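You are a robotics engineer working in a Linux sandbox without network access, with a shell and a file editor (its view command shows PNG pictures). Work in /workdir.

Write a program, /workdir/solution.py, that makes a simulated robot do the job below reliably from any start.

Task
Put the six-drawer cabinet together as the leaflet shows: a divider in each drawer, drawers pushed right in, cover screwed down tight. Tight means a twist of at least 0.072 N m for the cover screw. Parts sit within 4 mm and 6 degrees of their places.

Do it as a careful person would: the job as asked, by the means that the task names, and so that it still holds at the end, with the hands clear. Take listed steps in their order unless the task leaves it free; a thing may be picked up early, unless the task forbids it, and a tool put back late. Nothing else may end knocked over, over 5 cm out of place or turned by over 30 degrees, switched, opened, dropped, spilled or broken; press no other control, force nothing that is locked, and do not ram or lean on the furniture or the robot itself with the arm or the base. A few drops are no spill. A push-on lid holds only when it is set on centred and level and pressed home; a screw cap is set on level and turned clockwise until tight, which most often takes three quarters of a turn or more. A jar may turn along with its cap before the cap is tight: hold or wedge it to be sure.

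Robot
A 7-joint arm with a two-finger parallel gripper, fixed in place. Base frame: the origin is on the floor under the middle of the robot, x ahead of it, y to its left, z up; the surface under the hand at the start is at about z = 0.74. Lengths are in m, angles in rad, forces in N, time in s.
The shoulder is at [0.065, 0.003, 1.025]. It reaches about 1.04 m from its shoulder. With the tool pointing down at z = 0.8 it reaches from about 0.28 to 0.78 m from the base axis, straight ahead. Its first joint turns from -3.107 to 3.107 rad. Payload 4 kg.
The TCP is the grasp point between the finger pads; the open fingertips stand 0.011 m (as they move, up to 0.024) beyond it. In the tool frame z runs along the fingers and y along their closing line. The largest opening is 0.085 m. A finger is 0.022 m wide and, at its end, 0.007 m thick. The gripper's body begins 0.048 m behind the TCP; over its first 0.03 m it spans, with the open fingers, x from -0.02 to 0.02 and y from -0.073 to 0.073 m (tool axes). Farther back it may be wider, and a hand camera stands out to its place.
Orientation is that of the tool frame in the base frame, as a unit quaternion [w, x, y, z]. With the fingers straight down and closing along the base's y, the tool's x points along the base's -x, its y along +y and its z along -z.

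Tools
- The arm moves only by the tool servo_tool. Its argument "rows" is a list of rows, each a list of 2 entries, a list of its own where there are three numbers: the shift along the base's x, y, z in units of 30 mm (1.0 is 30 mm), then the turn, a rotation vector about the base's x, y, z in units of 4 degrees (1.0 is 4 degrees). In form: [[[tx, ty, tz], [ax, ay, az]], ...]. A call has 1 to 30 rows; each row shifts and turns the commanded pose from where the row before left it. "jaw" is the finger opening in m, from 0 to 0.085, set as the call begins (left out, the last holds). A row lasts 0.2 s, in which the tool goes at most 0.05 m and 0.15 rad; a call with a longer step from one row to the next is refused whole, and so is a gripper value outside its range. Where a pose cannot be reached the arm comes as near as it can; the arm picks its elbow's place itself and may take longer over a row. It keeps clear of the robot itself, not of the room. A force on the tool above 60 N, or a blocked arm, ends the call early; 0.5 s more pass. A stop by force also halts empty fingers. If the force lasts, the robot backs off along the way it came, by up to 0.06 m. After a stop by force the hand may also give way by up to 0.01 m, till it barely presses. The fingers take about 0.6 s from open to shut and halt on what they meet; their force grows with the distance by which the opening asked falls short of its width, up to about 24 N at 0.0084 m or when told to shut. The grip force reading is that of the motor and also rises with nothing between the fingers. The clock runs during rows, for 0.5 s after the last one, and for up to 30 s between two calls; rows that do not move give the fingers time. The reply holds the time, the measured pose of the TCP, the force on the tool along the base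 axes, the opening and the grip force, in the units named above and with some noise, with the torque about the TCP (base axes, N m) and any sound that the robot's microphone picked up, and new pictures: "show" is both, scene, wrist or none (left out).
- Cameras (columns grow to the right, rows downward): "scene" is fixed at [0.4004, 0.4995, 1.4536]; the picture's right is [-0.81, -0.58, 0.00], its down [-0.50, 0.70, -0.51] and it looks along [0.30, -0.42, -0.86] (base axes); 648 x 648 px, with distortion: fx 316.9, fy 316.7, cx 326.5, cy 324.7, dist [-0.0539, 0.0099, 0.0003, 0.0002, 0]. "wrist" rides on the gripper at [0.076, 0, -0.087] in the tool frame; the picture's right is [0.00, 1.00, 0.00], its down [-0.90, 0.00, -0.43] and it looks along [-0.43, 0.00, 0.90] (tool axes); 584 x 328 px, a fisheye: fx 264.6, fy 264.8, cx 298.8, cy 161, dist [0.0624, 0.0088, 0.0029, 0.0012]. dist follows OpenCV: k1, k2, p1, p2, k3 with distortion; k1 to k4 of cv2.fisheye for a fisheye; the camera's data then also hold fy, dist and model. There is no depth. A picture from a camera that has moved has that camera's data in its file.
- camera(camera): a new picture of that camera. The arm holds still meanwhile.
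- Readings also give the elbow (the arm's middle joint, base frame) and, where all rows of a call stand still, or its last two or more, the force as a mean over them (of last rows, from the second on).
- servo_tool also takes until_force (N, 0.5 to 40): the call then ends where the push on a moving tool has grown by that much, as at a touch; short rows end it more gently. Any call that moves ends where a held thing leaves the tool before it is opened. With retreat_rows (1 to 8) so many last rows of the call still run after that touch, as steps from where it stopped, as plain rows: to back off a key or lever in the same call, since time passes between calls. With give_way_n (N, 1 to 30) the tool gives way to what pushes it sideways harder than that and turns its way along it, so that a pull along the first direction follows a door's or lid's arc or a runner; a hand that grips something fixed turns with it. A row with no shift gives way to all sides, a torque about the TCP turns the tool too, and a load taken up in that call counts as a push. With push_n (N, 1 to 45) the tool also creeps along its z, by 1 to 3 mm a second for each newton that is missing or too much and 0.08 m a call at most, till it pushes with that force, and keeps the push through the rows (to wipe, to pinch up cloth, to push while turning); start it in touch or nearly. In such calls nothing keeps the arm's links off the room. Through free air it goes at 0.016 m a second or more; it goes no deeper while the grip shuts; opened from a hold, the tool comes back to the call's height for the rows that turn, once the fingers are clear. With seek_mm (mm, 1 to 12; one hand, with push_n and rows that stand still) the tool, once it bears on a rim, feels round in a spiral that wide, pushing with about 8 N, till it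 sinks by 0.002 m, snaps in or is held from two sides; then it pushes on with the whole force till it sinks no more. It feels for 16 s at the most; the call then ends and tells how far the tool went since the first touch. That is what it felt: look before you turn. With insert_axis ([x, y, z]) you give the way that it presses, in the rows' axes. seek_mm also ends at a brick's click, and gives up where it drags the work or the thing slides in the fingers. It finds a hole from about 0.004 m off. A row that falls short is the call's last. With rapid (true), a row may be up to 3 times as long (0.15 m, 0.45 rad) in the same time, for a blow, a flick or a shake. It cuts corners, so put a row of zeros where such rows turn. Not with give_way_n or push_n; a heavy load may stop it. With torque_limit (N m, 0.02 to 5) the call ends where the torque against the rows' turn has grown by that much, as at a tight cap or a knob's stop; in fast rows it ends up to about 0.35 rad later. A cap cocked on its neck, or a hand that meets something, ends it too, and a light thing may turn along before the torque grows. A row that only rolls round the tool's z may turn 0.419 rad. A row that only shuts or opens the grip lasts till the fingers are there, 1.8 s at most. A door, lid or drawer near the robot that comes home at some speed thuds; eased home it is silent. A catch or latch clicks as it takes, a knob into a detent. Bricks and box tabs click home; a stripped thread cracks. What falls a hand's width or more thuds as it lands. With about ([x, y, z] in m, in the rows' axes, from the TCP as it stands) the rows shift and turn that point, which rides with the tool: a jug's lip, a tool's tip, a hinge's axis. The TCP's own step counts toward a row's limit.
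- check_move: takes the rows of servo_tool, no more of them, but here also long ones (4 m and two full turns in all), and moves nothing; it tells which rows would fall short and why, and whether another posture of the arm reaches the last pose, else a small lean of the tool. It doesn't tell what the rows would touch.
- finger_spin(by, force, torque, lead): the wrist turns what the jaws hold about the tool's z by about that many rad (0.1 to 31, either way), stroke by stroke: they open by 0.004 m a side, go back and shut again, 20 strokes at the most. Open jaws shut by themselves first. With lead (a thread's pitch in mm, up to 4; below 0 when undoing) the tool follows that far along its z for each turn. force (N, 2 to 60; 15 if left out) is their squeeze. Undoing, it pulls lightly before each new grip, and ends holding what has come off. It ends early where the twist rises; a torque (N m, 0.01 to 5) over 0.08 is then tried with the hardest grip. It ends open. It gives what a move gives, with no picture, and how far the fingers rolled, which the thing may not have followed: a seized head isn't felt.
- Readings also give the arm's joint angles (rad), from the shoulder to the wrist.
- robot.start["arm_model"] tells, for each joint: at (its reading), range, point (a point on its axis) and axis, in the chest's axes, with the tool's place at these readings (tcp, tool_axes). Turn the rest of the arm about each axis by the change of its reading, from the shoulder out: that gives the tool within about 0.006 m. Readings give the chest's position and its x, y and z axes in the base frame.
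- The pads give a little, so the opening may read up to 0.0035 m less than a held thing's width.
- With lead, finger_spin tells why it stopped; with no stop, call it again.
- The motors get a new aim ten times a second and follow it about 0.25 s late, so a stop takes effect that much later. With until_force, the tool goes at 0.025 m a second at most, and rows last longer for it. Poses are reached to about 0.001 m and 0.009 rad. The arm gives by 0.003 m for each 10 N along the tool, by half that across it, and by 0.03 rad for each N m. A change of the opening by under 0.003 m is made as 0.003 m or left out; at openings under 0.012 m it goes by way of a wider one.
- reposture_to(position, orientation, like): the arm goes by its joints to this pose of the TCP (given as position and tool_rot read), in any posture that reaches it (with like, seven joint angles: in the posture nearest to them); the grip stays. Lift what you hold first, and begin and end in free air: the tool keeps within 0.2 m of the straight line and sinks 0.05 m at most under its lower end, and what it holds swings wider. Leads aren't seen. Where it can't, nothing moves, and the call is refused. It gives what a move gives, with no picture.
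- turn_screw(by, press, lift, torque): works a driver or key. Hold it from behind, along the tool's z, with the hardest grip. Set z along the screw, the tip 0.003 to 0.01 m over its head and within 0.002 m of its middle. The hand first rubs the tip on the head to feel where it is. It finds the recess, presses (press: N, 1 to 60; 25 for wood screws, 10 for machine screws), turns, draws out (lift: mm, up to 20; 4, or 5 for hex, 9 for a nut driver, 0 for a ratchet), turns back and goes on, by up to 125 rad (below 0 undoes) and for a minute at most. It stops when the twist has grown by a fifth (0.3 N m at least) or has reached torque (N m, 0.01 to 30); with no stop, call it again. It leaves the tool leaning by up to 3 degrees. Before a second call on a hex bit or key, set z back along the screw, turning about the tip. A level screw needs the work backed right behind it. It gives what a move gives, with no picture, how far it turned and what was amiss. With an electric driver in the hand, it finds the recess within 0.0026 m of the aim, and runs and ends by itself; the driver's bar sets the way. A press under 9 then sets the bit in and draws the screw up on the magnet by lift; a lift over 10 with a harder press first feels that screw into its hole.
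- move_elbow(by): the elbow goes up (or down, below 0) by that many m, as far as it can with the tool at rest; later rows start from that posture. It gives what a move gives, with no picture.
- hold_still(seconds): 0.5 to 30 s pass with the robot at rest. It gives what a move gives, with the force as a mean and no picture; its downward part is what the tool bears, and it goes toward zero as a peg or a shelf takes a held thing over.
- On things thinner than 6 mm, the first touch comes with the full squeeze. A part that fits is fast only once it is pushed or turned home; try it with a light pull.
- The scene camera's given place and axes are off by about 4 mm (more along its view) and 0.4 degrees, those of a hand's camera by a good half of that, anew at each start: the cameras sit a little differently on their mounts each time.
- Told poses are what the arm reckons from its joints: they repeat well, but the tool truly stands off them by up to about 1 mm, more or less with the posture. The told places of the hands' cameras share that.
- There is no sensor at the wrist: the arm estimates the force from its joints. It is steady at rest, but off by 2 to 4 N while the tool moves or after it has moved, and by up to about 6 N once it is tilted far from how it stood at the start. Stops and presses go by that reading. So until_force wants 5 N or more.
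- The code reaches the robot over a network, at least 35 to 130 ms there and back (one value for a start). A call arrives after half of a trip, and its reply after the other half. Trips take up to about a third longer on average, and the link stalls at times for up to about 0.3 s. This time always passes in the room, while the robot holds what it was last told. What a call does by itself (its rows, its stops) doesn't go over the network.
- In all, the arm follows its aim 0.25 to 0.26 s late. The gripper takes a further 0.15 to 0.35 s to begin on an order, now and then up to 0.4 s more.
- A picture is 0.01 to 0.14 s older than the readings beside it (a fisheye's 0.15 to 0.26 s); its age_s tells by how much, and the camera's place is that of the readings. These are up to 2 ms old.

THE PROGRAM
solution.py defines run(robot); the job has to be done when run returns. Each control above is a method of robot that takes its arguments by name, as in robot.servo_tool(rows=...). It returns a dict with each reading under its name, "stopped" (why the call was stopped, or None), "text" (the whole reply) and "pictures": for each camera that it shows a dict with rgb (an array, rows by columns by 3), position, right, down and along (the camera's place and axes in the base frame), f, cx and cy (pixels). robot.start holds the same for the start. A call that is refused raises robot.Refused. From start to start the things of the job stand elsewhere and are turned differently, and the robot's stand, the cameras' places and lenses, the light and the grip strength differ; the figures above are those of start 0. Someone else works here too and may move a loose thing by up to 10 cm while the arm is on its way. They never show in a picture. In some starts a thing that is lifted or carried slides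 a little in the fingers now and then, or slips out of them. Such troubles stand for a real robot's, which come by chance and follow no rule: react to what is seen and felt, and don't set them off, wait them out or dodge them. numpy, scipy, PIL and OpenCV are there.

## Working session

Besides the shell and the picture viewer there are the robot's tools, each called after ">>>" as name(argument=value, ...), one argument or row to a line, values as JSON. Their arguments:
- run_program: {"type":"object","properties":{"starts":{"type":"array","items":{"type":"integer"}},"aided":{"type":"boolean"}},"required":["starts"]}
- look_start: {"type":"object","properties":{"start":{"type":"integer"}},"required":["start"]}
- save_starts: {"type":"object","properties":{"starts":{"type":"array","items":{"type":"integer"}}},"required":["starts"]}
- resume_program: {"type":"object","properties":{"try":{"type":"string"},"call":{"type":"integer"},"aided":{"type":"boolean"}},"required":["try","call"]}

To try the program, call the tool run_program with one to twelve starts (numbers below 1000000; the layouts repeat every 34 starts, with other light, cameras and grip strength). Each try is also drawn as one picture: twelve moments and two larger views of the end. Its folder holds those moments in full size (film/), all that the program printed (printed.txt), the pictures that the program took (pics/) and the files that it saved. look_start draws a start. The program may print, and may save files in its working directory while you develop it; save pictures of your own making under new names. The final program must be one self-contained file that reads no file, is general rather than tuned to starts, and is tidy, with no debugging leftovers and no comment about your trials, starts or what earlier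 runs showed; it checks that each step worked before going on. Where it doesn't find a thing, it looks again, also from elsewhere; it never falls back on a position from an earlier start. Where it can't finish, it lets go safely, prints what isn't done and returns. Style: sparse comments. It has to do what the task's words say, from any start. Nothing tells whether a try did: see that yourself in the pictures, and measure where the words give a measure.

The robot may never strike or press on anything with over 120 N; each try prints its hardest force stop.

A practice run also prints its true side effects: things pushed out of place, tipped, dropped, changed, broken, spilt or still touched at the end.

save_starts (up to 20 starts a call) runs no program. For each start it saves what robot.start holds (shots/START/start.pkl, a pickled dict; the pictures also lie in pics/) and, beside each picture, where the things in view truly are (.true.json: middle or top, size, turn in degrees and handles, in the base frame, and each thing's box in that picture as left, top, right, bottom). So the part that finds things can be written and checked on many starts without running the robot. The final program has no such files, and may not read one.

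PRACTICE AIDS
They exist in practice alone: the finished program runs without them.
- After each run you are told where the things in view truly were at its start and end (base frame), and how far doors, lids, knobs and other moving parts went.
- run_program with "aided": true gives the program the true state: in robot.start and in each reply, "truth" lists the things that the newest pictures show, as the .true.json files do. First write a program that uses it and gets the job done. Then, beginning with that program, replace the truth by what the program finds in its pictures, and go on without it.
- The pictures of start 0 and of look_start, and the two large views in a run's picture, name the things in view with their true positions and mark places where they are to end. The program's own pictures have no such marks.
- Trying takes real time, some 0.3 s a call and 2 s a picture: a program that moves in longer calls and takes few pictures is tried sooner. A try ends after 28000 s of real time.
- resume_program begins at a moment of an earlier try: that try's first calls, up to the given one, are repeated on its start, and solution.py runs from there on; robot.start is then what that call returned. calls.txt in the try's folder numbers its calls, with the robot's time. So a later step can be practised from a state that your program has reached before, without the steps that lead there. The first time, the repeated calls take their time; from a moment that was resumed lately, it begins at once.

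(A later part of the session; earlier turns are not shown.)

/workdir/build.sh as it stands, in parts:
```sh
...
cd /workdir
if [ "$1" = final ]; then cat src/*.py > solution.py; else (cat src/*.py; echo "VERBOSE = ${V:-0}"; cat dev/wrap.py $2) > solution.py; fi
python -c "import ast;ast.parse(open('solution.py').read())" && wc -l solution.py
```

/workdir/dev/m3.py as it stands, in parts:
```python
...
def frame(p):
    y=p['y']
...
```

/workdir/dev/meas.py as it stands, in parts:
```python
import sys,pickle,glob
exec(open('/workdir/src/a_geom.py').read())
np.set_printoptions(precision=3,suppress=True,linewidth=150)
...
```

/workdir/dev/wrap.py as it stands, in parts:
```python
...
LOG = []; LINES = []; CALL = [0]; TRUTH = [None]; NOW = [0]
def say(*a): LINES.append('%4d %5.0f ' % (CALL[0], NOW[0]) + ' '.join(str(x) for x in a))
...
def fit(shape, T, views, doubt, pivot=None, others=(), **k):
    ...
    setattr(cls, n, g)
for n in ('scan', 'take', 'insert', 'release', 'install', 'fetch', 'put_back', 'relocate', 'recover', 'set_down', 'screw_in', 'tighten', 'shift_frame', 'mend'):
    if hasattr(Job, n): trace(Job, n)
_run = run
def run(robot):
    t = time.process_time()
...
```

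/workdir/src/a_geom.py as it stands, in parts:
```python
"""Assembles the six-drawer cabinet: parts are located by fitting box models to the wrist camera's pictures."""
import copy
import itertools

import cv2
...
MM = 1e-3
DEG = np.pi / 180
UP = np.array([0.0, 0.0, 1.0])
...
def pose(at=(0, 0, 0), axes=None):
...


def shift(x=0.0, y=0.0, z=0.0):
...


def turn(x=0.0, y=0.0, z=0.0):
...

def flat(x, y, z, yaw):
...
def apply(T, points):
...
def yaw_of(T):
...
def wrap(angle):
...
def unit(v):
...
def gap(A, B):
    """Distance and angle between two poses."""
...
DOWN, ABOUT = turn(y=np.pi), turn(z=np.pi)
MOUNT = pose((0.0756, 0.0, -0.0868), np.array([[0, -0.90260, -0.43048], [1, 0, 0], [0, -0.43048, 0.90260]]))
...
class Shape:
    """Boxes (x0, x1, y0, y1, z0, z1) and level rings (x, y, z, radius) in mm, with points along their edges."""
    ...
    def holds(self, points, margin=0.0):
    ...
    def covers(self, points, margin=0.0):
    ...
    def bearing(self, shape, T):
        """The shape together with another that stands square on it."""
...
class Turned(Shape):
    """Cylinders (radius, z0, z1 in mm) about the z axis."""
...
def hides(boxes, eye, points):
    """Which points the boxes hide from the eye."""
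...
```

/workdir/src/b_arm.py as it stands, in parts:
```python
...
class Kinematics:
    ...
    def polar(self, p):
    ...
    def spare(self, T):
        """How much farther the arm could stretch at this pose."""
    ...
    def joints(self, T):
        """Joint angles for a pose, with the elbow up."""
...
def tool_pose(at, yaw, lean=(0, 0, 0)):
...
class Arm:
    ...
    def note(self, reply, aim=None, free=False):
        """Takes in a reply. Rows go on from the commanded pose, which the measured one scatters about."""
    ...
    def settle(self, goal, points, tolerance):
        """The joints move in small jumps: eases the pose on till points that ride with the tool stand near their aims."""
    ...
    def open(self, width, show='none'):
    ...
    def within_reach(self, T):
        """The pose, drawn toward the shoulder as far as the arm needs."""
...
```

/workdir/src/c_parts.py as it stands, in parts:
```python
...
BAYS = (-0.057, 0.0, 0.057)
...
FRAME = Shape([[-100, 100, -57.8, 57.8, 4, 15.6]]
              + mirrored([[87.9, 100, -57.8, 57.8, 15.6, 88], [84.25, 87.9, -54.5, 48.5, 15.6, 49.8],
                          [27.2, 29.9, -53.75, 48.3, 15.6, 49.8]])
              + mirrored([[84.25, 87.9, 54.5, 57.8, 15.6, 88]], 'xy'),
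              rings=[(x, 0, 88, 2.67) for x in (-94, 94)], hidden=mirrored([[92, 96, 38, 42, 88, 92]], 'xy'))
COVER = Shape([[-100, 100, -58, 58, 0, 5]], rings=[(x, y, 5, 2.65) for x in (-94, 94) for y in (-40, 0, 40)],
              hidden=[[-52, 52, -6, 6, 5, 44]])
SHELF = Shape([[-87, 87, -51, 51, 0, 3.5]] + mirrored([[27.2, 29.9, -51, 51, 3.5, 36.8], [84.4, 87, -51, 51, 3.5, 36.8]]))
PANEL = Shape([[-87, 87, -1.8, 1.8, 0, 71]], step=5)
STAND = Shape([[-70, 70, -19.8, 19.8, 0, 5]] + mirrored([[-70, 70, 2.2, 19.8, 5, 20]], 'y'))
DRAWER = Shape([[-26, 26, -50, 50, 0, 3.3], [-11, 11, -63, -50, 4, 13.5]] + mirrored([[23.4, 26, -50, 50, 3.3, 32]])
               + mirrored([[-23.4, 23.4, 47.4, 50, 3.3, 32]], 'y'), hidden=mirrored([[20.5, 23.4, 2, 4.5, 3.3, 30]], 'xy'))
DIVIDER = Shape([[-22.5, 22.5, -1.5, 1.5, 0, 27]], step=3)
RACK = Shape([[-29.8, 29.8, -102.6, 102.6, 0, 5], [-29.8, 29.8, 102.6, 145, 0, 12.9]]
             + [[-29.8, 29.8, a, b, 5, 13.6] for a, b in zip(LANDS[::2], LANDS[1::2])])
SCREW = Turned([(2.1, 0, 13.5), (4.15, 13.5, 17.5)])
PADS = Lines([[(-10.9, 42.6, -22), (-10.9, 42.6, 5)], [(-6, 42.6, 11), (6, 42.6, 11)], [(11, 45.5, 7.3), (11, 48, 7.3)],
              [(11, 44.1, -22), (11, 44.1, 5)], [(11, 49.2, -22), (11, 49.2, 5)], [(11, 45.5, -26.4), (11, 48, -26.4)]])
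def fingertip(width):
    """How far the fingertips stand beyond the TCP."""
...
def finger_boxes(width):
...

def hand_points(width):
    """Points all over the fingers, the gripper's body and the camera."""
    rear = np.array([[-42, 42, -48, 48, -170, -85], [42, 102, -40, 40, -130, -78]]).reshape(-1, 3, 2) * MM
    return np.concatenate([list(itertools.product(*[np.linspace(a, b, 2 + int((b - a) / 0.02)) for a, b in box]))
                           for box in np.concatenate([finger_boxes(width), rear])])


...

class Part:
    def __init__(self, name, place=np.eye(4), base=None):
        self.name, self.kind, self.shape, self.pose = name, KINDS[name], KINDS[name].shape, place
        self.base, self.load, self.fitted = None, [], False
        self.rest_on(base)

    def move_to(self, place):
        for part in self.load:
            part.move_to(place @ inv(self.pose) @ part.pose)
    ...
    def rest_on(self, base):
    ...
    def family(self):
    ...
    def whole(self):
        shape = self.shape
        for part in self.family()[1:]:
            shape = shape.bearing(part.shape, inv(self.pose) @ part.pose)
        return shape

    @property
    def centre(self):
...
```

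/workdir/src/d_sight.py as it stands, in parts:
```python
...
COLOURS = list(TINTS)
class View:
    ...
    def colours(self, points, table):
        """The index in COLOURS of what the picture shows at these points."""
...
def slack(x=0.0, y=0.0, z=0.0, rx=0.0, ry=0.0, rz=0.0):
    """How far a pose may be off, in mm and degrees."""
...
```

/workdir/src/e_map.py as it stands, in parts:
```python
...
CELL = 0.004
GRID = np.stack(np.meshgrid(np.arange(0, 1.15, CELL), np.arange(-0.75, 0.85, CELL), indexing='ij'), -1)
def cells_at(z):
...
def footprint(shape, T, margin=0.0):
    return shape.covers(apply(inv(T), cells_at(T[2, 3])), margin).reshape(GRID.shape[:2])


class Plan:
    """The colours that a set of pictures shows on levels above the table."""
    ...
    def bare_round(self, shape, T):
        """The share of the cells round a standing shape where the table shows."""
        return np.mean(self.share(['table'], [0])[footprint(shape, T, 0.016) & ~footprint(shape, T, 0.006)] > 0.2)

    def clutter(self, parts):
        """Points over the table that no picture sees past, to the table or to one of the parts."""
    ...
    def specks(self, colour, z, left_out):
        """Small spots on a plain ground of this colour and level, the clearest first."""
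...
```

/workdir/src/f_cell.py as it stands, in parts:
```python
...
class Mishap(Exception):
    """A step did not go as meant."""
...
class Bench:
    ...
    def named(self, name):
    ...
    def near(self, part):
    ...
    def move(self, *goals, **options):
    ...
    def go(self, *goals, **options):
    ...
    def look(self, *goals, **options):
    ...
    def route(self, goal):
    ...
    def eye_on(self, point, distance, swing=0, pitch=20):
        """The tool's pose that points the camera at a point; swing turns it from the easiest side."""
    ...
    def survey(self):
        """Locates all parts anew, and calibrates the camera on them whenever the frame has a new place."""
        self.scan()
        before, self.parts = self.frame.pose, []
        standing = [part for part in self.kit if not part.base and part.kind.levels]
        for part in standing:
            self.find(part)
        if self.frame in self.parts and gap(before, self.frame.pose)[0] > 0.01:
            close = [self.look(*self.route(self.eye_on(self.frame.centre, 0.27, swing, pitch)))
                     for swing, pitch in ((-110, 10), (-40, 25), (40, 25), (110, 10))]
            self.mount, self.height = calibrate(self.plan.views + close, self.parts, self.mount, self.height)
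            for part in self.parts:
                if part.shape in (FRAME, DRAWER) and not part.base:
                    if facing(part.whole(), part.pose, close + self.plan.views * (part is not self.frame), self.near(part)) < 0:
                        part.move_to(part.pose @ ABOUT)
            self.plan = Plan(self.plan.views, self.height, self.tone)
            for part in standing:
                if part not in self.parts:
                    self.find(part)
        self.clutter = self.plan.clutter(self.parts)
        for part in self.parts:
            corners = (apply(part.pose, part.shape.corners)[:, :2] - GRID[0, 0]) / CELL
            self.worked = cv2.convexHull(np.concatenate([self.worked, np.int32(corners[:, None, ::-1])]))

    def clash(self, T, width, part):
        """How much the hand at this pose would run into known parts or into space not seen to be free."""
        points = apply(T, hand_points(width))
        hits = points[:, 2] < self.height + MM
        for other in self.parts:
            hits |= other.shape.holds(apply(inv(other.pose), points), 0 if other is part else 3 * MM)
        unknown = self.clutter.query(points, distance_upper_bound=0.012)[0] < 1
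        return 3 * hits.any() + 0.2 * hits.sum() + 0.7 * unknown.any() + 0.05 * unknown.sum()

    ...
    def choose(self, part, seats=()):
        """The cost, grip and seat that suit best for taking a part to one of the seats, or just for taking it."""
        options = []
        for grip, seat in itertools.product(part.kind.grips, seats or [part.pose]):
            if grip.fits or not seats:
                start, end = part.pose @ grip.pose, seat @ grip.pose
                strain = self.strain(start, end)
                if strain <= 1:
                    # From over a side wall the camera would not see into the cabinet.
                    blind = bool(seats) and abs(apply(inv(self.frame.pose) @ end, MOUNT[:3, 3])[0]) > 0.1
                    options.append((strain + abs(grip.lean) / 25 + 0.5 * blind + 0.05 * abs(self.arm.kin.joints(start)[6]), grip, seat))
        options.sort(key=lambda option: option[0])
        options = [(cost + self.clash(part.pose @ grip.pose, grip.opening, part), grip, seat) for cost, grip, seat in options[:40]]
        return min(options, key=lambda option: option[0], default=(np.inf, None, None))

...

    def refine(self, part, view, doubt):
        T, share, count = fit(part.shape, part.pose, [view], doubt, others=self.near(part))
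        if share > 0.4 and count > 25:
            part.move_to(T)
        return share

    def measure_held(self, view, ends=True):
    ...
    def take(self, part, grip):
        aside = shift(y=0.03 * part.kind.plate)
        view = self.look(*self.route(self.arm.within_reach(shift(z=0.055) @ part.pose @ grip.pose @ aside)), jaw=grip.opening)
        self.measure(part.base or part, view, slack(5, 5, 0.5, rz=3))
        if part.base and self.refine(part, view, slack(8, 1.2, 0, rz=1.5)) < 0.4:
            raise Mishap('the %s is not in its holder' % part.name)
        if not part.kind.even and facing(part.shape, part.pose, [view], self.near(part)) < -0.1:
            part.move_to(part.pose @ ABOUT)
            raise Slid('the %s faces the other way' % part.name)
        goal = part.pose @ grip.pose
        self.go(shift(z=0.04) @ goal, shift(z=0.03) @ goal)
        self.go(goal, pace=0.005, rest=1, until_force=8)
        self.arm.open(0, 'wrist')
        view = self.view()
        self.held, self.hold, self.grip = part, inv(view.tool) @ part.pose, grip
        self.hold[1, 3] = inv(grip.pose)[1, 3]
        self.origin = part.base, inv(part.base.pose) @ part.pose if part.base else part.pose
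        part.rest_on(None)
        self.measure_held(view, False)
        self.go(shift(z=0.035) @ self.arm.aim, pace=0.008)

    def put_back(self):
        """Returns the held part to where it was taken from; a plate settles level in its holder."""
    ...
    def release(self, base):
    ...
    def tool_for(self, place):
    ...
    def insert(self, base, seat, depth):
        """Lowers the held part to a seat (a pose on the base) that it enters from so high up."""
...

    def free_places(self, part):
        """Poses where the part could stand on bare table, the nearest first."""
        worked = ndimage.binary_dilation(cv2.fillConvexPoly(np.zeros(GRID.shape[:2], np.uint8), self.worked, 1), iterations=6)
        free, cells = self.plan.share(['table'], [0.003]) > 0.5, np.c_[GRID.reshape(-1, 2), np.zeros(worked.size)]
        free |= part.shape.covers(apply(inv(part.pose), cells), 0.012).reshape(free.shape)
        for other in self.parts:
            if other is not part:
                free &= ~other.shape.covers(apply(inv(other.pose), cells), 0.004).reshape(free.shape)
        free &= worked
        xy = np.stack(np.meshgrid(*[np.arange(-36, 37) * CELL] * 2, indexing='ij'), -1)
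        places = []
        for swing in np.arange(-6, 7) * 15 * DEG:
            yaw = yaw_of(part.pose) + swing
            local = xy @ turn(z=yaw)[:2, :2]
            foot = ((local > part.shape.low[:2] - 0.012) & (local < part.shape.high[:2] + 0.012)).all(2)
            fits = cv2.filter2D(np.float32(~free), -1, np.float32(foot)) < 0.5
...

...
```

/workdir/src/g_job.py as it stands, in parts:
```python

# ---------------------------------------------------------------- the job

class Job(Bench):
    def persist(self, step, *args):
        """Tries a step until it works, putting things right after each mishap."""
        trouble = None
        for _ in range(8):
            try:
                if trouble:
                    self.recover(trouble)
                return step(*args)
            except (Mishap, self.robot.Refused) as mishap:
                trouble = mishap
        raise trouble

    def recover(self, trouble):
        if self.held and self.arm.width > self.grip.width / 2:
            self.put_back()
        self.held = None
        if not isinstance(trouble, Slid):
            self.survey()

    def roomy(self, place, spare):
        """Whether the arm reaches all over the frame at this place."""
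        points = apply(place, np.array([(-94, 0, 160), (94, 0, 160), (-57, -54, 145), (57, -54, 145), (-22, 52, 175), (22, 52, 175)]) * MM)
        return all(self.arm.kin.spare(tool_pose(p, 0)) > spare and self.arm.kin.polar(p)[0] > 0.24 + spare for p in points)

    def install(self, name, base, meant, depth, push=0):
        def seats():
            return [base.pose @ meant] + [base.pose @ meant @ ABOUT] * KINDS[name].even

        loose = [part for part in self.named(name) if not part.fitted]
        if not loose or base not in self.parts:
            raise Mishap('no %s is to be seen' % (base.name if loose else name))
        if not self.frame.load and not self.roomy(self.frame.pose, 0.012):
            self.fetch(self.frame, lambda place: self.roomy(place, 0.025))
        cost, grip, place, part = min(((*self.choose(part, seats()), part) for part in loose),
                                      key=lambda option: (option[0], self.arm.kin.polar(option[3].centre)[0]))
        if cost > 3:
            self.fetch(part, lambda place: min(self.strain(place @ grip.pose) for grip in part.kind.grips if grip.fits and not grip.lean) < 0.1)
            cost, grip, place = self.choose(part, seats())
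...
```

```bash
cd /workdir && cp -r src /workdir/v/src_before_screws && python - <<'E'
p='src/c_parts.py'; s=open(p).read()
s=s.replace("""COVER = Shape([[-100, 100, -58, 58, 0, 5]], rings=[(x, y, 5, 2.65) for x in (-94, 94) for y in (-40, 0, 40)],
              hidden=[[-52, 52, -6, 6, 5, 44]])""","""COVER = Shape([[-100, 100, -58, 58, 2, 7]], rings=[(x, y, 7, 2.65) for x in (-94, 94) for y in (-40, 0, 40)],
              hidden=[[-52, 52, -6, 6, 7, 44], [-80, 80, -45, 45, 0, 2]])""")
s=s.replace("SCREW = Turned([(2.1, 0, 13.5), (4.15, 13.5, 17.5)])","SCREW = Turned([(2.1, 0, 13.5), (4.15, 13.5, 17.5)])\nHEAD = Turned([(4.15, -4, 0)])")
a=s.index("def hand_points"); b=s.index("class Part:")
s=s[:a]+'''@functools.cache
def hand_points(width):
    """Points all over the fingers, the gripper's body, the camera and the wrist."""
    rear = np.array([[-42, 42, -48, 48, -170, -85], [42, 102, -40, 40, -130, -78], [-42, 42, -42, 42, -350, -190]])
    boxes = np.concatenate([finger_boxes(width), rear.reshape(-1, 3, 2) * MM])
    return np.concatenate([list(itertools.product(*[np.linspace(a, b, 2 + int((b - a) / (0.007 - 0.12 * min(0, box[2, 1]))))
                                                    for a, b in box])) for box in boxes])


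class Grip:
    """A pinch with the fingertips at a point (mm) of a part, leaning about the closing line."""

    def __init__(self, at, yaw, thick, lean=0, fits=True):
        self.width, self.opening, self.lean = thick * MM, (thick + 15) * MM, lean
        self.fits = fits
        self.pose = flat(*np.array(at) * MM, yaw * DEG) @ turn(y=lean * DEG) @ DOWN @ shift(z=-fingertip(self.width))

    def suits(self, place, floor):
        """Whether the hand comes from above and clears the floor when the part has this pose."""
        T = place @ self.pose
        return T[2, 2] < -0.4 and apply(T, hand_points(self.width))[:, 2].min() > floor - 0.6 * MM


def grips(spots, leans, fits=True):
    return [Grip(at, yaw + half, thick, lean, fits) for at, yaw, thick in spots for half in (0, 180) for lean in leans]


def resting(shape, R):
    """The shape, turned so, on the level z = 0 with its centre over the origin."""
    return shift(*-apply(R, shape.centre)[:2], -apply(R, shape.corners)[:, 2].min()) @ R


class Kind:
    """What a part looks like from above (colours on levels, outline), how it can be held and how it can lie."""

    def __init__(self, name, shape, colour, levels, holds=(), even=True, stances=None):
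        self.name, self.shape, self.colour, self.levels = name, shape, colour, levels
        self.grips, self.even = holds, even
        self.plate = len(shape.boxes) == 1
        self.foot = shape.boxes[0] if shape is DRAWER else np.c_[shape.low, shape.high]
        self.stances = stances or [resting(shape, np.eye(4))]


SLIGHT, STEEP = range(-20, 21, 10), range(-50, 51, 10)
DRAWER_GRIPS = (grips([((0, -48.7, 18), 0, 2.6)], [0])
                + grips([((0, y, 18), 0, 2.6) for y in (-48.7, 48.7)] + [((0, y, 16), 90, 52) for y in (-25, 0, 25)]
                        + [((x, y, 17), 90, 2.6) for x in (-24.7, 24.7) for y in (-25, 25)], STEEP, False))
SHELF_GRIPS = (grips([((0, 0, 15), 90, 59.8)], SLIGHT)
               + grips([((0, y, 17), 90, 59.8) for y in (-25, 0, 25)] + [((x, 0, 15), 90, 2.7) for x in (-85.7, 85.7)], STEEP, False))
# The panel is held off its middle, so that the camera looks down past one end.
PANEL_GRIPS = [Grip((side * max(0, 22 + 2.1 * lean), 0, 48), 90 + side * 90, 3.6, lean) for side in (-1, 1) for lean in SLIGHT]
# A lying screw is taken by its head between the pads' corners, which leaves its tip free.
SCREW_GRIPS = (grips([((0, 0, 12.5), yaw, 8.5) for yaw in range(0, 180, 30)], [0]) + [Grip((-6.7, 0, 10.6), 0, 8.5, -18)]
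               + [Grip((3.7, 0, 13), yaw, 8.5, sign * lean, False) for yaw, sign in ((0, -1), (180, 1)) for lean in [81]])
LYING = shift(-0.0087, 0, 0.0021) @ turn(y=81 * DEG)
KINDS = {kind.name: kind for kind in [
    Kind('frame', FRAME, 'teal', (0.015, 0.045), grips([((0, 0, 28), 90, 59.8)], SLIGHT, False), even=False),
    Kind('cover', COVER, 'teal', (0.005,), grips([((0, 0, 26), 0, 12)], SLIGHT) + grips([((0, 0, 26), 0, 12)], STEEP, False)),
    Kind('blue drawer', DRAWER, 'blue', (0.003, 0.028), DRAWER_GRIPS, even=False),
    Kind('yellow drawer', DRAWER, 'yellow', (0.003, 0.028), DRAWER_GRIPS, even=False),
    Kind('rack', RACK, 'wood', (0.003, 0.015), even=False),
    Kind('shelf', SHELF, 'grey', (0.003, 0.015), SHELF_GRIPS),
    Kind('stand', STAND, 'wood', (0.003, 0.015)),
    Kind('back panel', PANEL, 'wood', (), PANEL_GRIPS),
    Kind('divider', DIVIDER, 'grey', (), grips([((0, 0, 13), 0, 3)], [0])),
    Kind('screw', SCREW, 'grey', (), SCREW_GRIPS, stances=[LYING]),
]}


'''+s[b:]
s=s.replace("self.base, self.load, self.fitted = None, [], False","self.base, self.load, self.fitted = None, [], None")
s=s.replace("""        for part in self.family()[1:]:
            shape = shape.bearing(part.shape, inv(self.pose) @ part.pose)
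""","""        for part in self.family()[1:]:
            if part.shape is not SCREW:
                shape = shape.bearing(part.shape, inv(self.pose) @ part.pose)
""")
open(p,'w').write(s)
p='src/a_geom.py'; s=open(p).read()
s=s.replace("import copy\n","import copy\nimport functools\n")
open(p,'w').write(s)

p='src/f_cell.py'; s=open(p).read()
a=s.index("    def clash("); b=s.index("    def refine(")
s=s[:a]+'''    def clash(self, T, width, part=None):
        """How much the hand at this pose would run into parts other than this one, or into space not seen to be free."""
        points = apply(T, hand_points(width))
        hits = points[:, 2] < self.height - MM
        for other in self.parts:
            if other is not part:
                local = apply(inv(other.pose), points)
                close = np.flatnonzero(other.shape.covers(local, 3 * MM))
                hits[close] |= other.shape.holds(local[close], 3 * MM)
        unknown = self.clutter.query(points, distance_upper_bound=0.012)[0] < 1
        return 3 * hits.any() + 0.05 * hits.sum() + 0.7 * unknown.any() + 0.02 * unknown.sum()

    def strain(self, T):
        return max(self.arm.kin.strain(T), self.arm.kin.strain(shift(z=0.06) @ T))

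    def eyes_on(self, point, distance):
        """Two clear pictures of a point from different sides, as near as there is room."""
        options = []
        for far, swing in itertools.product((0, 0.04, 0.08, 0.13), range(-135, 136, 45)):
            T = self.eye_on(point, distance + far, swing, 15 if abs(swing) < 60 else 5)
            eye = apply(T, self.mount[:3, 3])
            hidden = any(hides(part.shape.boxes, apply(inv(part.pose), eye), apply(inv(part.pose), [point + 0.005 * UP]))[0]
                         for part in self.parts if part.shape is not SCREW)
            options.append((10 * far + self.arm.kin.strain(T) + 2 * hidden + 2 * self.clash(shift(z=-0.01) @ T, 0.05), eye, T))
        _, first, A = min(options, key=lambda option: option[0])
        _, _, B = min(options, key=lambda option: option[0] - 2 * np.linalg.norm(unit(option[1] - point) - unit(first - point)))
        return [self.look(*self.route(T), jaw=0.05) for T in (A, B)]

    def ways_to(self, part, seats):
        """The grips that can bring a part to one of its seats, as (cost, grip, seat)."""
        ways = []
        for grip in part.kind.grips:
            costs = []
            for seat in seats if grip.fits else ():
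                end = seat @ grip.pose
                if part.shape is SCREW:
                    extra = self.clash(end, grip.opening, part)
                else:
                    # From over a side wall the camera would not see into the cabinet.
                    extra = 0.5 * (abs(apply(inv(self.frame.pose) @ end, MOUNT[:3, 3])[0]) > 0.1)
                if self.strain(end) <= 1:
                    costs.append((self.strain(end) + extra + abs(grip.lean) / 25 + 0.05 * abs(self.arm.kin.joints(end)[6]), grip, seat))
            ways += sorted(costs, key=lambda way: way[0])[:1]
        return ways

    def choose(self, part, place, ways):
        """The cheapest of the ways for a part that has this pose."""
        options = []
        for cost, grip, end in ways:
            start = place @ grip.pose
            if grip.suits(place, self.height) and self.strain(start) <= 1:
                options.append((cost + self.strain(start) + 0.05 * abs(self.arm.kin.joints(start)[6]), grip, end))
        best = np.inf, None, None
        for cost, grip, end in sorted(options, key=lambda option: option[0]):
            if cost < best[0]:
                cost += max(self.clash(place @ grip.pose @ shift(z=-back), grip.opening, part) for back in (0, 0.055))
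                best = min(best, (cost, grip, end), key=lambda option: option[0])
        return best

    def measure(self, part, view, doubt):
        """Fits a standing part to a picture, first as one with all that it is joined to."""
        root = part.root()
        others = [other for other in self.near(root) if other.root() is not root]
        T, share, count = fit(root.whole(), root.pose, [view], doubt, pose(root.centre), others)
        if share < 0.35 or count < 12:
            raise Mishap('the %s is not where it was' % root.name)
        root.move_to(T)
        if root.load:
            self.refine(part, view, slack(1, 1, 0, rz=0.7))

'''+s[b:]
s=s.replace("""        aside = shift(y=0.03 * part.kind.plate)
        view = self.look(*self.route(self.arm.within_reach(shift(z=0.055) @ part.pose @ grip.pose @ aside)), jaw=grip.opening)
        self.measure(part.base or part, view, slack(5, 5, 0.5, rz=3))
        if part.base and self.refine(part, view, slack(8, 1.2, 0, rz=1.5)) < 0.4:
""","""        hover = part.pose @ grip.pose @ shift(0, 0.03 * part.kind.plate, -0.055)
        view = self.look(*self.route(self.arm.within_reach(hover)), jaw=grip.opening)
        self.measure(part.base or part, view, slack(5, 5, 0.5, rz=3))
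        if part.base and self.refine(part, view, slack(8 if part.kind.plate else 1.2, 1.2, 0, rz=1.5)) < 0.4:
""")
s=s.replace("""        self.go(shift(z=0.04) @ goal, shift(z=0.03) @ goal)
        self.go(goal, pace=0.005, rest=1, until_force=8)
""","""        self.go(goal @ shift(z=-0.04), goal @ shift(z=-0.03))
        if part.shape is SCREW:
            self.measure(part.base or part, self.look(shift(z=0.004) @ goal, pace=0.005, until_force=8), slack(1.5, 1.5, 0.3, rz=2))
            goal = part.pose @ grip.pose
            self.go(shift(z=0.002) @ goal)
            self.arm.settle(shift(z=0.002) @ goal, [fingertip(grip.width) * UP], 0.5 * MM)
            goal = shift(z=goal[2, 3] - self.arm.tool[2, 3]) @ self.arm.aim
        if not self.move(goal, pace=0.002 if part.shape is SCREW else 0.005, rest=1, until_force=8) and gap(goal, self.arm.tool)[0] > 2.5 * MM:
            raise Mishap('the fingers meet something at the %s' % part.name)
""")
s=s.replace("if share > 0.4 and count > 25:","if share > 0.4 and count > 15:")
a=s.index("    def free_places(")
s=s[:a]+'''    def free_places(self, part, stance):
        """Poses where the part could rest so on bare table, the nearest first."""
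        worked = ndimage.binary_dilation(cv2.fillConvexPoly(np.zeros(GRID.shape[:2], np.uint8), self.worked, 1), iterations=6)
        free = (self.plan.share(['table'], [0.003]) > 0.5) | footprint(part.shape, part.pose, 0.012)
        for other in self.parts:
            if other is not part:
                free &= ~footprint(other.shape, other.pose, 0.004)
        free &= worked
        xy = np.stack(np.meshgrid(*[np.arange(-36, 37) * CELL] * 2, indexing='ij'), -1)
        half = np.abs(apply(stance, part.shape.corners)[:, :2]).max(0) + (0.03 if part.shape is SCREW else 0.012)
        step = 2 if part.shape is not SCREW else 6
        places = []
        for swing in np.arange(-12, 12) * 15 * DEG:
            yaw = yaw_of(part.pose @ inv(stance)) + swing
            foot = (np.abs(xy @ turn(z=yaw)[:2, :2]) < half).all(2)
            fits = cv2.filter2D(np.float32(~free), -1, np.float32(foot)) < 0.5
            places += [(np.linalg.norm(at - part.centre[:2]) + 0.05 * abs(swing), at, yaw)
                       for at in GRID[::step, ::step][fits[::step, ::step]]]
        return (flat(*at, self.height, yaw) @ stance for _, at, yaw in sorted(places, key=lambda place: place[0]))

    def set_down(self, place):
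        self.measure_held(self.look(*self.route(self.tool_for(shift(z=0.05) @ place))))
        self.go(self.tool_for(shift(z=0.01) @ place), pace=0.005, until_force=8)
        self.move(self.tool_for(shift(z=-0.0005) @ place), pace=0.002, until_force=6)
        part = self.held
        self.release(None)
        part.move_to(place)
        self.measure(part, self.look(self.arm.within_reach(self.arm.aim @ shift(z=-0.055)), pace=0.015), slack(4, 4, 0.5, rz=3))

    def fetch(self, part, suits):
        """Moves a part to a free place that suits."""
        self.survey()
        _, grip, _ = self.choose(part, part.pose, [(abs(grip.lean) / 50, grip, None) for grip in part.kind.grips])
        if grip is None:
            raise Mishap('the %s is out of reach' % part.name)
        for place in self.free_places(part, part.kind.stances[0]):
            if self.strain(place @ grip.pose) < 0.7 and suits(place) and not self.clash(place @ grip.pose, grip.opening, part):
                self.take(part, grip)
                return self.set_down(place)
        raise Mishap('there is no room for the %s' % part.name)
'''
s=s.replace("""        before, self.parts = self.frame.pose, []
""","""        before, self.parts = self.frame.pose, [part for part in self.named('screw') if not part.base]
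""")
s=s.replace("options[:40]","options")
open(p,'w').write(s)

p='src/e_map.py'; s=open(p).read()
s=s.replace("""    return shape.covers(apply(inv(T), cells_at(T[2, 3])), margin).reshape(GRID.shape[:2])
""","""    \"\"\"The cells under a shape, and within the margin of it.\"\"\"
    corners = apply(T, shape.corners + margin * np.sign(shape.corners - shape.centre))
    hull = cv2.convexHull(np.int32(16 * (corners[:, :2] - GRID[0, 0]) / CELL)[:, ::-1].copy())
    return cv2.fillConvexPoly(np.zeros(GRID.shape[:2], np.uint8), hull, 1, shift=4) > 0
""")
s=s.replace("footprint(shape, T, 0.016) & ~footprint(shape, T, 0.006)","footprint(shape, T, 0.014) & ~footprint(shape, T, 0.004)")
open(p,'w').write(s)

open('src/g_job.py','w').write('''

# ---------------------------------------------------------------- the job

class Job(Bench):
    def persist(self, step, *args):
        """Tries a step until it works, putting things right after each mishap."""
        trouble = None
        for _ in range(8):
            try:
                if trouble:
                    self.recover(trouble)
                return step(*args)
            except (Mishap, self.robot.Refused) as mishap:
                trouble = mishap
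        raise trouble

    def recover(self, trouble):
        if self.held and self.arm.width > self.grip.width / 2:
            self.put_back()
        self.held = None
        if not isinstance(trouble, Slid):
            self.parts = [part for part in self.parts if part.shape is not SCREW or part.fitted]
            self.survey()

    def roomy(self, place, spare):
        """Whether the arm reaches all over the frame at this place."""
        points = apply(place, np.array([(-94, 0, 160), (94, 0, 160), (-57, -54, 145), (57, -54, 145), (-22, 52, 175), (22, 52, 175)]) * MM)
        return all(self.arm.kin.spare(tool_pose(p, 0)) > spare and self.arm.kin.polar(p)[0] > 0.24 + spare for p in points)

    def pick(self, loose, base, seats):
        """Takes the handiest of the loose parts so that it can go to one of the seats on the base; gives that seat."""
        ways = self.ways_to(loose[0], [base.pose @ seat for seat in seats])
        ways = [(cost, grip, inv(base.pose) @ end) for cost, grip, end in ways]
        cost, grip, seat, part = min(((*self.choose(part, part.pose, ways), part) for part in loose),
                                     key=lambda option: (option[0], self.arm.kin.polar(option[3].centre)[0]))
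        if cost > 3:
            least = min(way[0] for way in ways if way[1].suits(part.kind.stances[0], 0))
            self.fetch(part, lambda place: self.choose(part, place, ways)[0] < least + 0.5)
            cost, grip, seat = self.choose(part, part.pose, ways)
            if cost > 3:
                raise Mishap('the %s cannot be taken' % part.name)
        self.take(part, grip)
        return seat

    def install(self, key, name, base, meant, depth, push=0):
        for part in self.named(name):
            if part.fitted == key:
                return part
        loose = [part for part in self.named(name) if not part.fitted]
        if not loose or base not in self.parts:
            raise Mishap('no %s is to be seen' % (base.name if loose else name))
        if not self.frame.load and not self.roomy(self.frame.pose, 0.012):
            self.fetch(self.frame, lambda place: self.roomy(place, 0.025))
        seat = self.pick(loose, base, [meant] + [meant @ ABOUT] * KINDS[name].even)
        part = self.held
        self.insert(base, seat, depth)
        if push:
            self.move(self.tool_for(base.pose @ shift(y=push, z=0.0005) @ seat), pace=0.002, rest=1, until_force=6)
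        self.release(base)
        part.fitted = key
        part.pose = base.pose @ shift(y=push) @ meant
        view = self.look(shift(z=0.05) @ self.arm.aim, pace=0.015)
        self.measure(base, view, slack(2, 2, 0.5, rz=1.5))
        self.refine(part, view, slack(1.5, 3, 0, rz=1.5))
        return part

    def row(self, name, base, y, floor):
        drawers = [self.persist(self.install, '%s %d' % (name, i), name, base, shift(x, y - 0.0042, floor), 0.034, 0.0042)
                   for i, x in enumerate(BAYS, 1)]
        for drawer in drawers:
            self.persist(self.install, 'divider in ' + drawer.fitted, 'divider', drawer, shift(z=0.0033), 0.0287)

    def find_screw(self):
        """A loose screw: one that stands in the rack, or else one that lies on the cover or the table."""
        for rack in self.named('rack'):
            views = self.eyes_on(apply(rack.pose, (0, 0.127, 0.02)), 0.18)
            self.measure(rack, views[-1], slack(5, 5, 0.5, rz=3))
            for x in (-0.018, 0.018):
                T, share, _ = fit(SCREW, rack.pose @ shift(x, 0.127, 0.0062), views, slack(1.5, 1.5, 0))
                top = apply(T, [(0.002 * np.cos(a), 0.002 * np.sin(a), 0.0175) for a in range(6)])
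                if share > 0.35 and np.mean([view.colours(top, self.tone) != COLOURS.index('wood') for view in views]) > 0.7:
                    return Part('screw', T, rack)
        self.survey()
        taken = np.any([footprint(part.shape, part.pose, 0.003) for part in self.parts], 0)
        for spot in self.plan.specks('table', 0, taken)[:8]:
            views = self.eyes_on(spot, 0.17)
            T, share, _ = max((fit(SCREW, flat(*spot, yaw * DEG) @ LYING, views, slack(7, 7, 0, rz=12), pose(spot), self.parts)
                               for yaw in range(0, 360, 20)), key=lambda result: result[1])
            if share > 0.42:
                return Part('screw', T)
        raise Mishap('no screw is to be seen')

    def feel_in(self, cover, seat):
        """Taps the held screw on the cover till its tip sinks into the hole."""
        def over(rise, x=0.0, y=0.0):
            return self.tool_for(cover.pose @ shift(x, y, rise) @ seat)

        screw = self.held
        view = self.look(*self.route(over(0.03)))
        self.measure_held(view)
        self.measure(cover, view, slack(5, 5, 0.5, rz=3))
        round_about = [(r * np.cos(a), r * np.sin(a)) for r in (0.8, 1.5) for a in np.arange(6) * 2.1 + np.arange(6) // 3]
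        # The first tap, beside the hole, tells how far the tip stands out.
        for tap, (x, y) in enumerate(np.array([(0, 7), (0, 0), (0, 0), (0, 0)] + round_about) * MM):
            rise = 0.002 if tap else 0.006
            self.go(shift(z=max(0, over(rise)[2, 3] - self.arm.aim[2, 3])) @ self.arm.aim, over(rise, x, y), pace=0.005)
            if tap:
                self.arm.settle(over(rise, x, y), [self.hold[:3, 3]], 0.35 * MM)
            self.move(shift(z=-rise - 0.007) @ self.arm.aim, pace=0.001, until_force=5)
            view = self.look()
            sunk = (cover.pose @ seat)[2, 3] - screw.pose[2, 3]
            if tap and sunk > 0.003:
                return
            if self.arm.width < self.grip.width / 2 or abs(sunk) > 0.005:
                raise Mishap('the screw has shifted in the fingers')
            self.measure(cover, view, slack(2, 2, 0.3, rz=1))
            sight = screw.pose[:3, 3] - view.camera[:3, 3]
            T = pose(sight * sunk / sight[2]) @ screw.pose
            T, share, _ = fit(SCREW, T, [view], slack(2.5, 1, 0, 1.5, 5), flat(*T[:3, 3], np.arctan2(sight[1], sight[0])))
            if share < 0.3:
                raise Mishap('the screw has shifted in the fingers')
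            self.hold = inv(view.tool) @ T
        raise Mishap('the screw does not go in')

    def head_height(self, cover, hole):
        """How high a screw's head tops the cover at this hole, seen from two sides; None if there is none."""
        yaw = np.pi + self.arm.kin.polar(apply(cover.pose, hole[:3, 3]))[1]
        views = []
        for swing in (-80, 80):
            view = self.look(self.arm.within_reach(tool_pose(apply(cover.pose, hole[:3, 3]) + 0.045 * UP, yaw + swing * DEG)), jaw=0.03)
            self.measure(cover, view, slack(3, 3, 0.3, rz=1.5))
            view.camera = inv(cover.pose @ hole) @ view.camera
            view.tool = inv(cover.pose @ hole) @ view.tool
            views.append(view)
        T, share, _ = fit(HEAD, shift(z=0.008), views, slack(1.5, 1.5, 5.5))
        return T[2, 3] if share > 0.4 else None

    def spin(self, cover, hole, rise, **how):
        """Turns the screw with the fingertips so high over the cover; tells whether its twist stopped them."""
        at = apply(cover.pose, hole[:3, 3])
        goal = tool_pose(at + (rise + fingertip(0.0085)) * UP, np.pi + self.arm.kin.polar(at)[1] - 60 * DEG)
        self.go(shift(z=0.012) @ goal, jaw=0.02)
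        self.go(shift(z=0.002) @ goal, pace=0.003, until_force=8)
        self.arm.settle(shift(z=0.002) @ goal, [fingertip(0.0085) * UP], 0.35 * MM)
        self.move(shift(z=goal[2, 3] - self.arm.tool[2, 3]) @ self.arm.aim, pace=0.001, until_force=6)
        stop = self.arm.note(self.robot.finger_spin(**how))['stopped'] or ''
        self.go(shift(z=0.015) @ self.arm.aim, pace=0.008, jaw=0.02)
        if 'nothing' in stop:
            raise Mishap('the screw is gone')
        return 'twist' in stop or 'too hard' in stop

    def screw_in(self, cover, hole):
        key = 'screw at %+.0f mm' % (hole[0, 3] / MM)
        if not any(part.fitted == key for part in self.parts):
            screw = self.find_screw()
            self.parts.append(screw)
            self.feel_in(cover, self.pick([screw], cover, [hole @ turn(z=yaw * DEG) for yaw in range(0, 360, 20)]))
            self.release(cover)
            screw.fitted, screw.pose = key, cover.pose @ hole @ shift(z=-0.009)
            self.go(shift(z=0.02) @ self.arm.aim, pace=0.008)
        self.go(*self.route(tool_pose(apply(cover.pose, hole[:3, 3]) + 0.045 * UP, np.pi))) if self.arm.tool[2, 3] > cover.centre[2] + 0.1 else None
        firm = 0
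        for _ in range(10):
            height = self.head_height(cover, hole)
            if height is None:
                raise Mishap('no screw stands in the hole')
            if height > 0.0065:
                self.spin(cover, hole, height - 0.0055, by=22, lead=0.7, torque=0.1)
            elif self.spin(cover, hole, 0.0005, by=25 if not firm else 5, lead=0.05, torque=0.12) or firm:
                firm += height < 0.0048
            if firm == 2:
                return
        raise Mishap('the screw does not get tight')

    def assemble(self):
        self.persist(self.install, 'back panel', 'back panel', self.frame, shift(0, 0.0515, 0.0156), 0.0724)
        self.row('blue drawer', self.frame, -0.0003, 0.0156)
        shelf = self.persist(self.install, 'shelf', 'shelf', self.frame, shift(0, -0.0025, 0.0498), 0.0382)
        self.row('yellow drawer', shelf, -0.0003 - (inv(self.frame.pose) @ shelf.pose)[1, 3], 0.0035)
        cover = self.persist(self.install, 'cover', 'cover', self.frame, shift(z=0.086), 0.004)
        holes = [shift(x, 0, 0.007) for x in (-0.094, 0.094)]
        for hole in sorted(holes, key=lambda hole: -self.arm.kin.polar((cover.pose @ hole)[:3, 3])[0]):
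            self.persist(self.screw_in, cover, hole)


def run(robot):
    job = Job(robot)
    job.survey()
    job.assemble()
''')
p='dev/wrap.py'; s=open(p).read()
s=s.replace("'tighten', 'shift_frame', 'mend')","'tighten', 'shift_frame', 'mend', 'find_screw', 'feel_in')")
s=s.replace("_run = run\n","""_hh = Job.head_height
def _h(s, *a):
    r = _hh(s, *a); say('head', r and round(r * 1e3, 1)); return r
Job.head_height = _h
_sp = Plan.specks
def _k(s, *a):
    r = _sp(s, *a); say('specks', [(round(float(s.clarity[round(p[0] / CELL), round((p[1] + .75) / CELL)]), 1), *p[:2].round(3).tolist()) for p in r[:8]]); return r
Plan.specks = _k
def snap(J):
    al = list(dict.fromkeys(J.kit + J.parts))
    return dict(mount=J.mount, height=J.height, tone=J.tone, worked=J.worked, clutter=np.float16(J.clutter.data),
                parts=[(p.name, p.pose, al.index(p.base) if p.base else -1, p.fitted, p in J.parts) for p in al])
def unsnap(robot, S):
    J = Job(robot); J.mount, J.height, J.tone, J.worked, J.clutter = S['mount'], S['height'], S['tone'], S['worked'], cKDTree(np.float64(S['clutter']))
    al = J.kit + [Part(p[0]) for p in S['parts'][len(J.kit):]]
    for p, (n, T, b, f, k) in zip(al, S['parts']): p.pose, p.fitted = T, f; p.rest_on(al[b] if b >= 0 else None)
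    J.parts = [p for p, r in zip(al, S['parts']) if r[4]]; return J
_ps = Job.persist
def _p(s, *a):
    if s.clutter is not None and not s.held: LOG.append(('snap', CALL[0], snap(s)))
    return _ps(s, *a)
Job.persist = _p
_run = run
""")
open(p,'w').write(s)
E
cat > dev/m7.py <<'E'
def MAIN(robot):
    J=Job(robot); J.survey()
    cover=J.persist(J.install,'cover','cover',J.frame,shift(z=0.086),0.004)
    holes = [shift(x, 0, 0.007) for x in (-0.094, 0.094)]
    for hole in sorted(holes, key=lambda hole: -J.arm.kin.polar((cover.pose @ hole)[:3, 3])[0]):
        LOG.append(('snap', CALL[0], snap(J))); J.screw_in(cover, hole)
E
python - <<'E'
exec(open('/workdir/dev/lib.py').read())
for g in SCREW_GRIPS[-3:]:
    T=LYING@g.pose; print(g.lean,T[:3,2],T[:3,0],apply(T,hand_points(g.width))[:,2].min(),g.suits(LYING,0),len(hand_points(g.width)))
E
V=1 ./build.sh dev dev/m7.py
```

```text
-18 [-0.891  0.    -0.454] [-0.454  0.     0.891] -9.785306662213333e-05 True 1524
-81 [ 0.  0. -1.] [-1.  0. -0.] -2.079881467900377e-05 True 1524
81 [-0. -0. -1.] [ 1. -0. -0.] -2.0798814679007238e-05 True 1524
1489 solution.py
```

>>> run_program(
  starts=[0,1],
  aided=true,
)

```text
start 0: the program ran to its end; ended at 180 s after 78 calls; force stops 0; side effects: none; picture: runs/022_start0/film.png
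truly, at the start (base frame, m): cabinet frame middle [0.574, 0.001, 0.786], turned -119.0 degrees; cabinet back panel middle [0.552, -0.225, 0.78], turned -92.0 degrees; cabinet shelf middle [0.641, -0.222, 0.758], turned -89.0 degrees; blue plastic drawer middle [0.432, 0.274, 0.756], turned -82.0 degrees; white divider middle [0.461, 0.172, 0.758], turned -86.0 degrees; blue plastic drawer middle [0.498, 0.492, 0.756], turned 124.0 degrees; white divider middle [0.494, 0.175, 0.758], turned -86.0 degrees; blue plastic drawer middle [0.632, 0.348, 0.756], turned -98.0 degrees; white divider middle [0.528, 0.177, 0.758], turned -86.0 degrees; yellow plastic drawer middle [0.456, 0.377, 0.756], turned -81.0 degrees; white divider middle [0.562, 0.179, 0.758], turned -86.0 degrees; yellow plastic drawer middle [0.602, 0.269, 0.756], turned -88.0 degrees; white divider middle [0.596, 0.182, 0.758], turned -86.0 degrees; yellow plastic drawer middle [0.668, 0.521, 0.756], turned 130.0 degrees; white divider middle [0.63, 0.184, 0.758], turned -86.0 degrees; cabinet cover middle [0.439, -0.235, 0.762], turned -90.0 degrees
truly, at the end (base frame, m): cabinet frame middle [0.574, 0.001, 0.786], turned -119.0 degrees; cabinet back panel middle [0.552, -0.225, 0.78], turned -92.0 degrees; cabinet shelf middle [0.641, -0.222, 0.758], turned -89.0 degrees; blue plastic drawer middle [0.432, 0.274, 0.756], turned -82.0 degrees; white divider middle [0.461, 0.172, 0.758], turned -86.0 degrees; blue plastic drawer middle [0.498, 0.492, 0.756], turned 124.0 degrees; white divider middle [0.494, 0.175, 0.758], turned -86.0 degrees; blue plastic drawer middle [0.632, 0.348, 0.756], turned -98.0 degrees; white divider middle [0.528, 0.177, 0.758], turned -86.0 degrees; yellow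 plastic drawer middle [0.456, 0.377, 0.756], turned -81.0 degrees; white divider middle [0.562, 0.179, 0.758], turned -86.0 degrees; yellow plastic drawer middle [0.602, 0.269, 0.756], turned -88.0 degrees; white divider middle [0.596, 0.182, 0.758], turned -86.0 degrees; yellow plastic drawer middle [0.668, 0.521, 0.756], turned 130.0 degrees; white divider middle [0.63, 0.184, 0.758], turned -86.0 degrees; cabinet cover middle [0.574, 0.001, 0.848], turned 61.0 degrees
8, in screw_in
    raise Mishap('no screw stands in the hole')
<run_path>.Mishap: no screw stands in the hole

start 1: the program ran to its end; ended at 191 s after 66 calls; force stops 0; side effects: none; picture: runs/022_start1/film.png
truly, at the start (base frame, m): cabinet frame middle [0.571, -0.048, 0.786], turned 87.0 degrees; cabinet back panel middle [0.5, -0.283, 0.78], turned -92.0 degrees; cabinet shelf middle [0.632, -0.304, 0.758], turned -58.0 degrees; blue plastic drawer middle [0.42, 0.225, 0.756], turned -84.0 degrees; white divider middle [0.378, 0.138, 0.758], turned -92.0 degrees; blue plastic drawer middle [0.418, 0.411, 0.756], turned -57.0 degrees; white divider middle [0.412, 0.137, 0.758], turned -92.0 degrees; blue plastic drawer middle [0.572, 0.297, 0.756], turned -96.0 degrees; white divider middle [0.446, 0.136, 0.758], turned -92.0 degrees; yellow plastic drawer middle [0.403, 0.301, 0.756], turned -92.0 degrees; white divider middle [0.48, 0.135, 0.758], turned -92.0 degrees; yellow plastic drawer middle [0.569, 0.218, 0.756], turned -90.0 degrees; white divider middle [0.514, 0.134, 0.758], turned -92.0 degrees; yellow plastic drawer middle [0.597, 0.446, 0.756], turned 100.0 degrees; white divider middle [0.548, 0.133, 0.758], turned -92.0 degrees; cabinet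 cover middle [0.377, -0.164, 0.762], turned -107.0 degrees
truly, at the end (base frame, m): cabinet frame middle [0.571, -0.048, 0.786], turned 87.0 degrees; cabinet back panel middle [0.5, -0.283, 0.78], turned -92.0 degrees; cabinet shelf middle [0.632, -0.304, 0.758], turned -58.0 degrees; blue plastic drawer middle [0.42, 0.225, 0.756], turned -84.0 degrees; white divider middle [0.378, 0.138, 0.758], turned -92.0 degrees; blue plastic drawer middle [0.418, 0.411, 0.756], turned -57.0 degrees; white divider middle [0.412, 0.137, 0.758], turned -92.0 degrees; blue plastic drawer middle [0.572, 0.297, 0.756], turned -96.0 degrees; white divider middle [0.446, 0.136, 0.758], turned -92.0 degrees; yellow plastic drawer middle [0.403, 0.301, 0.756], turned -92.0 degrees; white divider middle [0.48, 0.135, 0.758], turned -92.0 degrees; yellow plastic drawer middle [0.569, 0.218, 0.756], turned -90.0 degrees; white divider middle [0.514, 0.134, 0.758], turned -92.0 degrees; yellow plastic drawer middle [0.597, 0.446, 0.756], turned 100.0 degrees; white divider middle [0.548, 0.133, 0.758], turned -92.0 degrees; cabinet cover middle [0.571, -0.048, 0.848], turned 87.0 degrees
    raise Mishap('there is no room for the %s' % part.name)
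<run_path>.Mishap: there is no room for the screw
```

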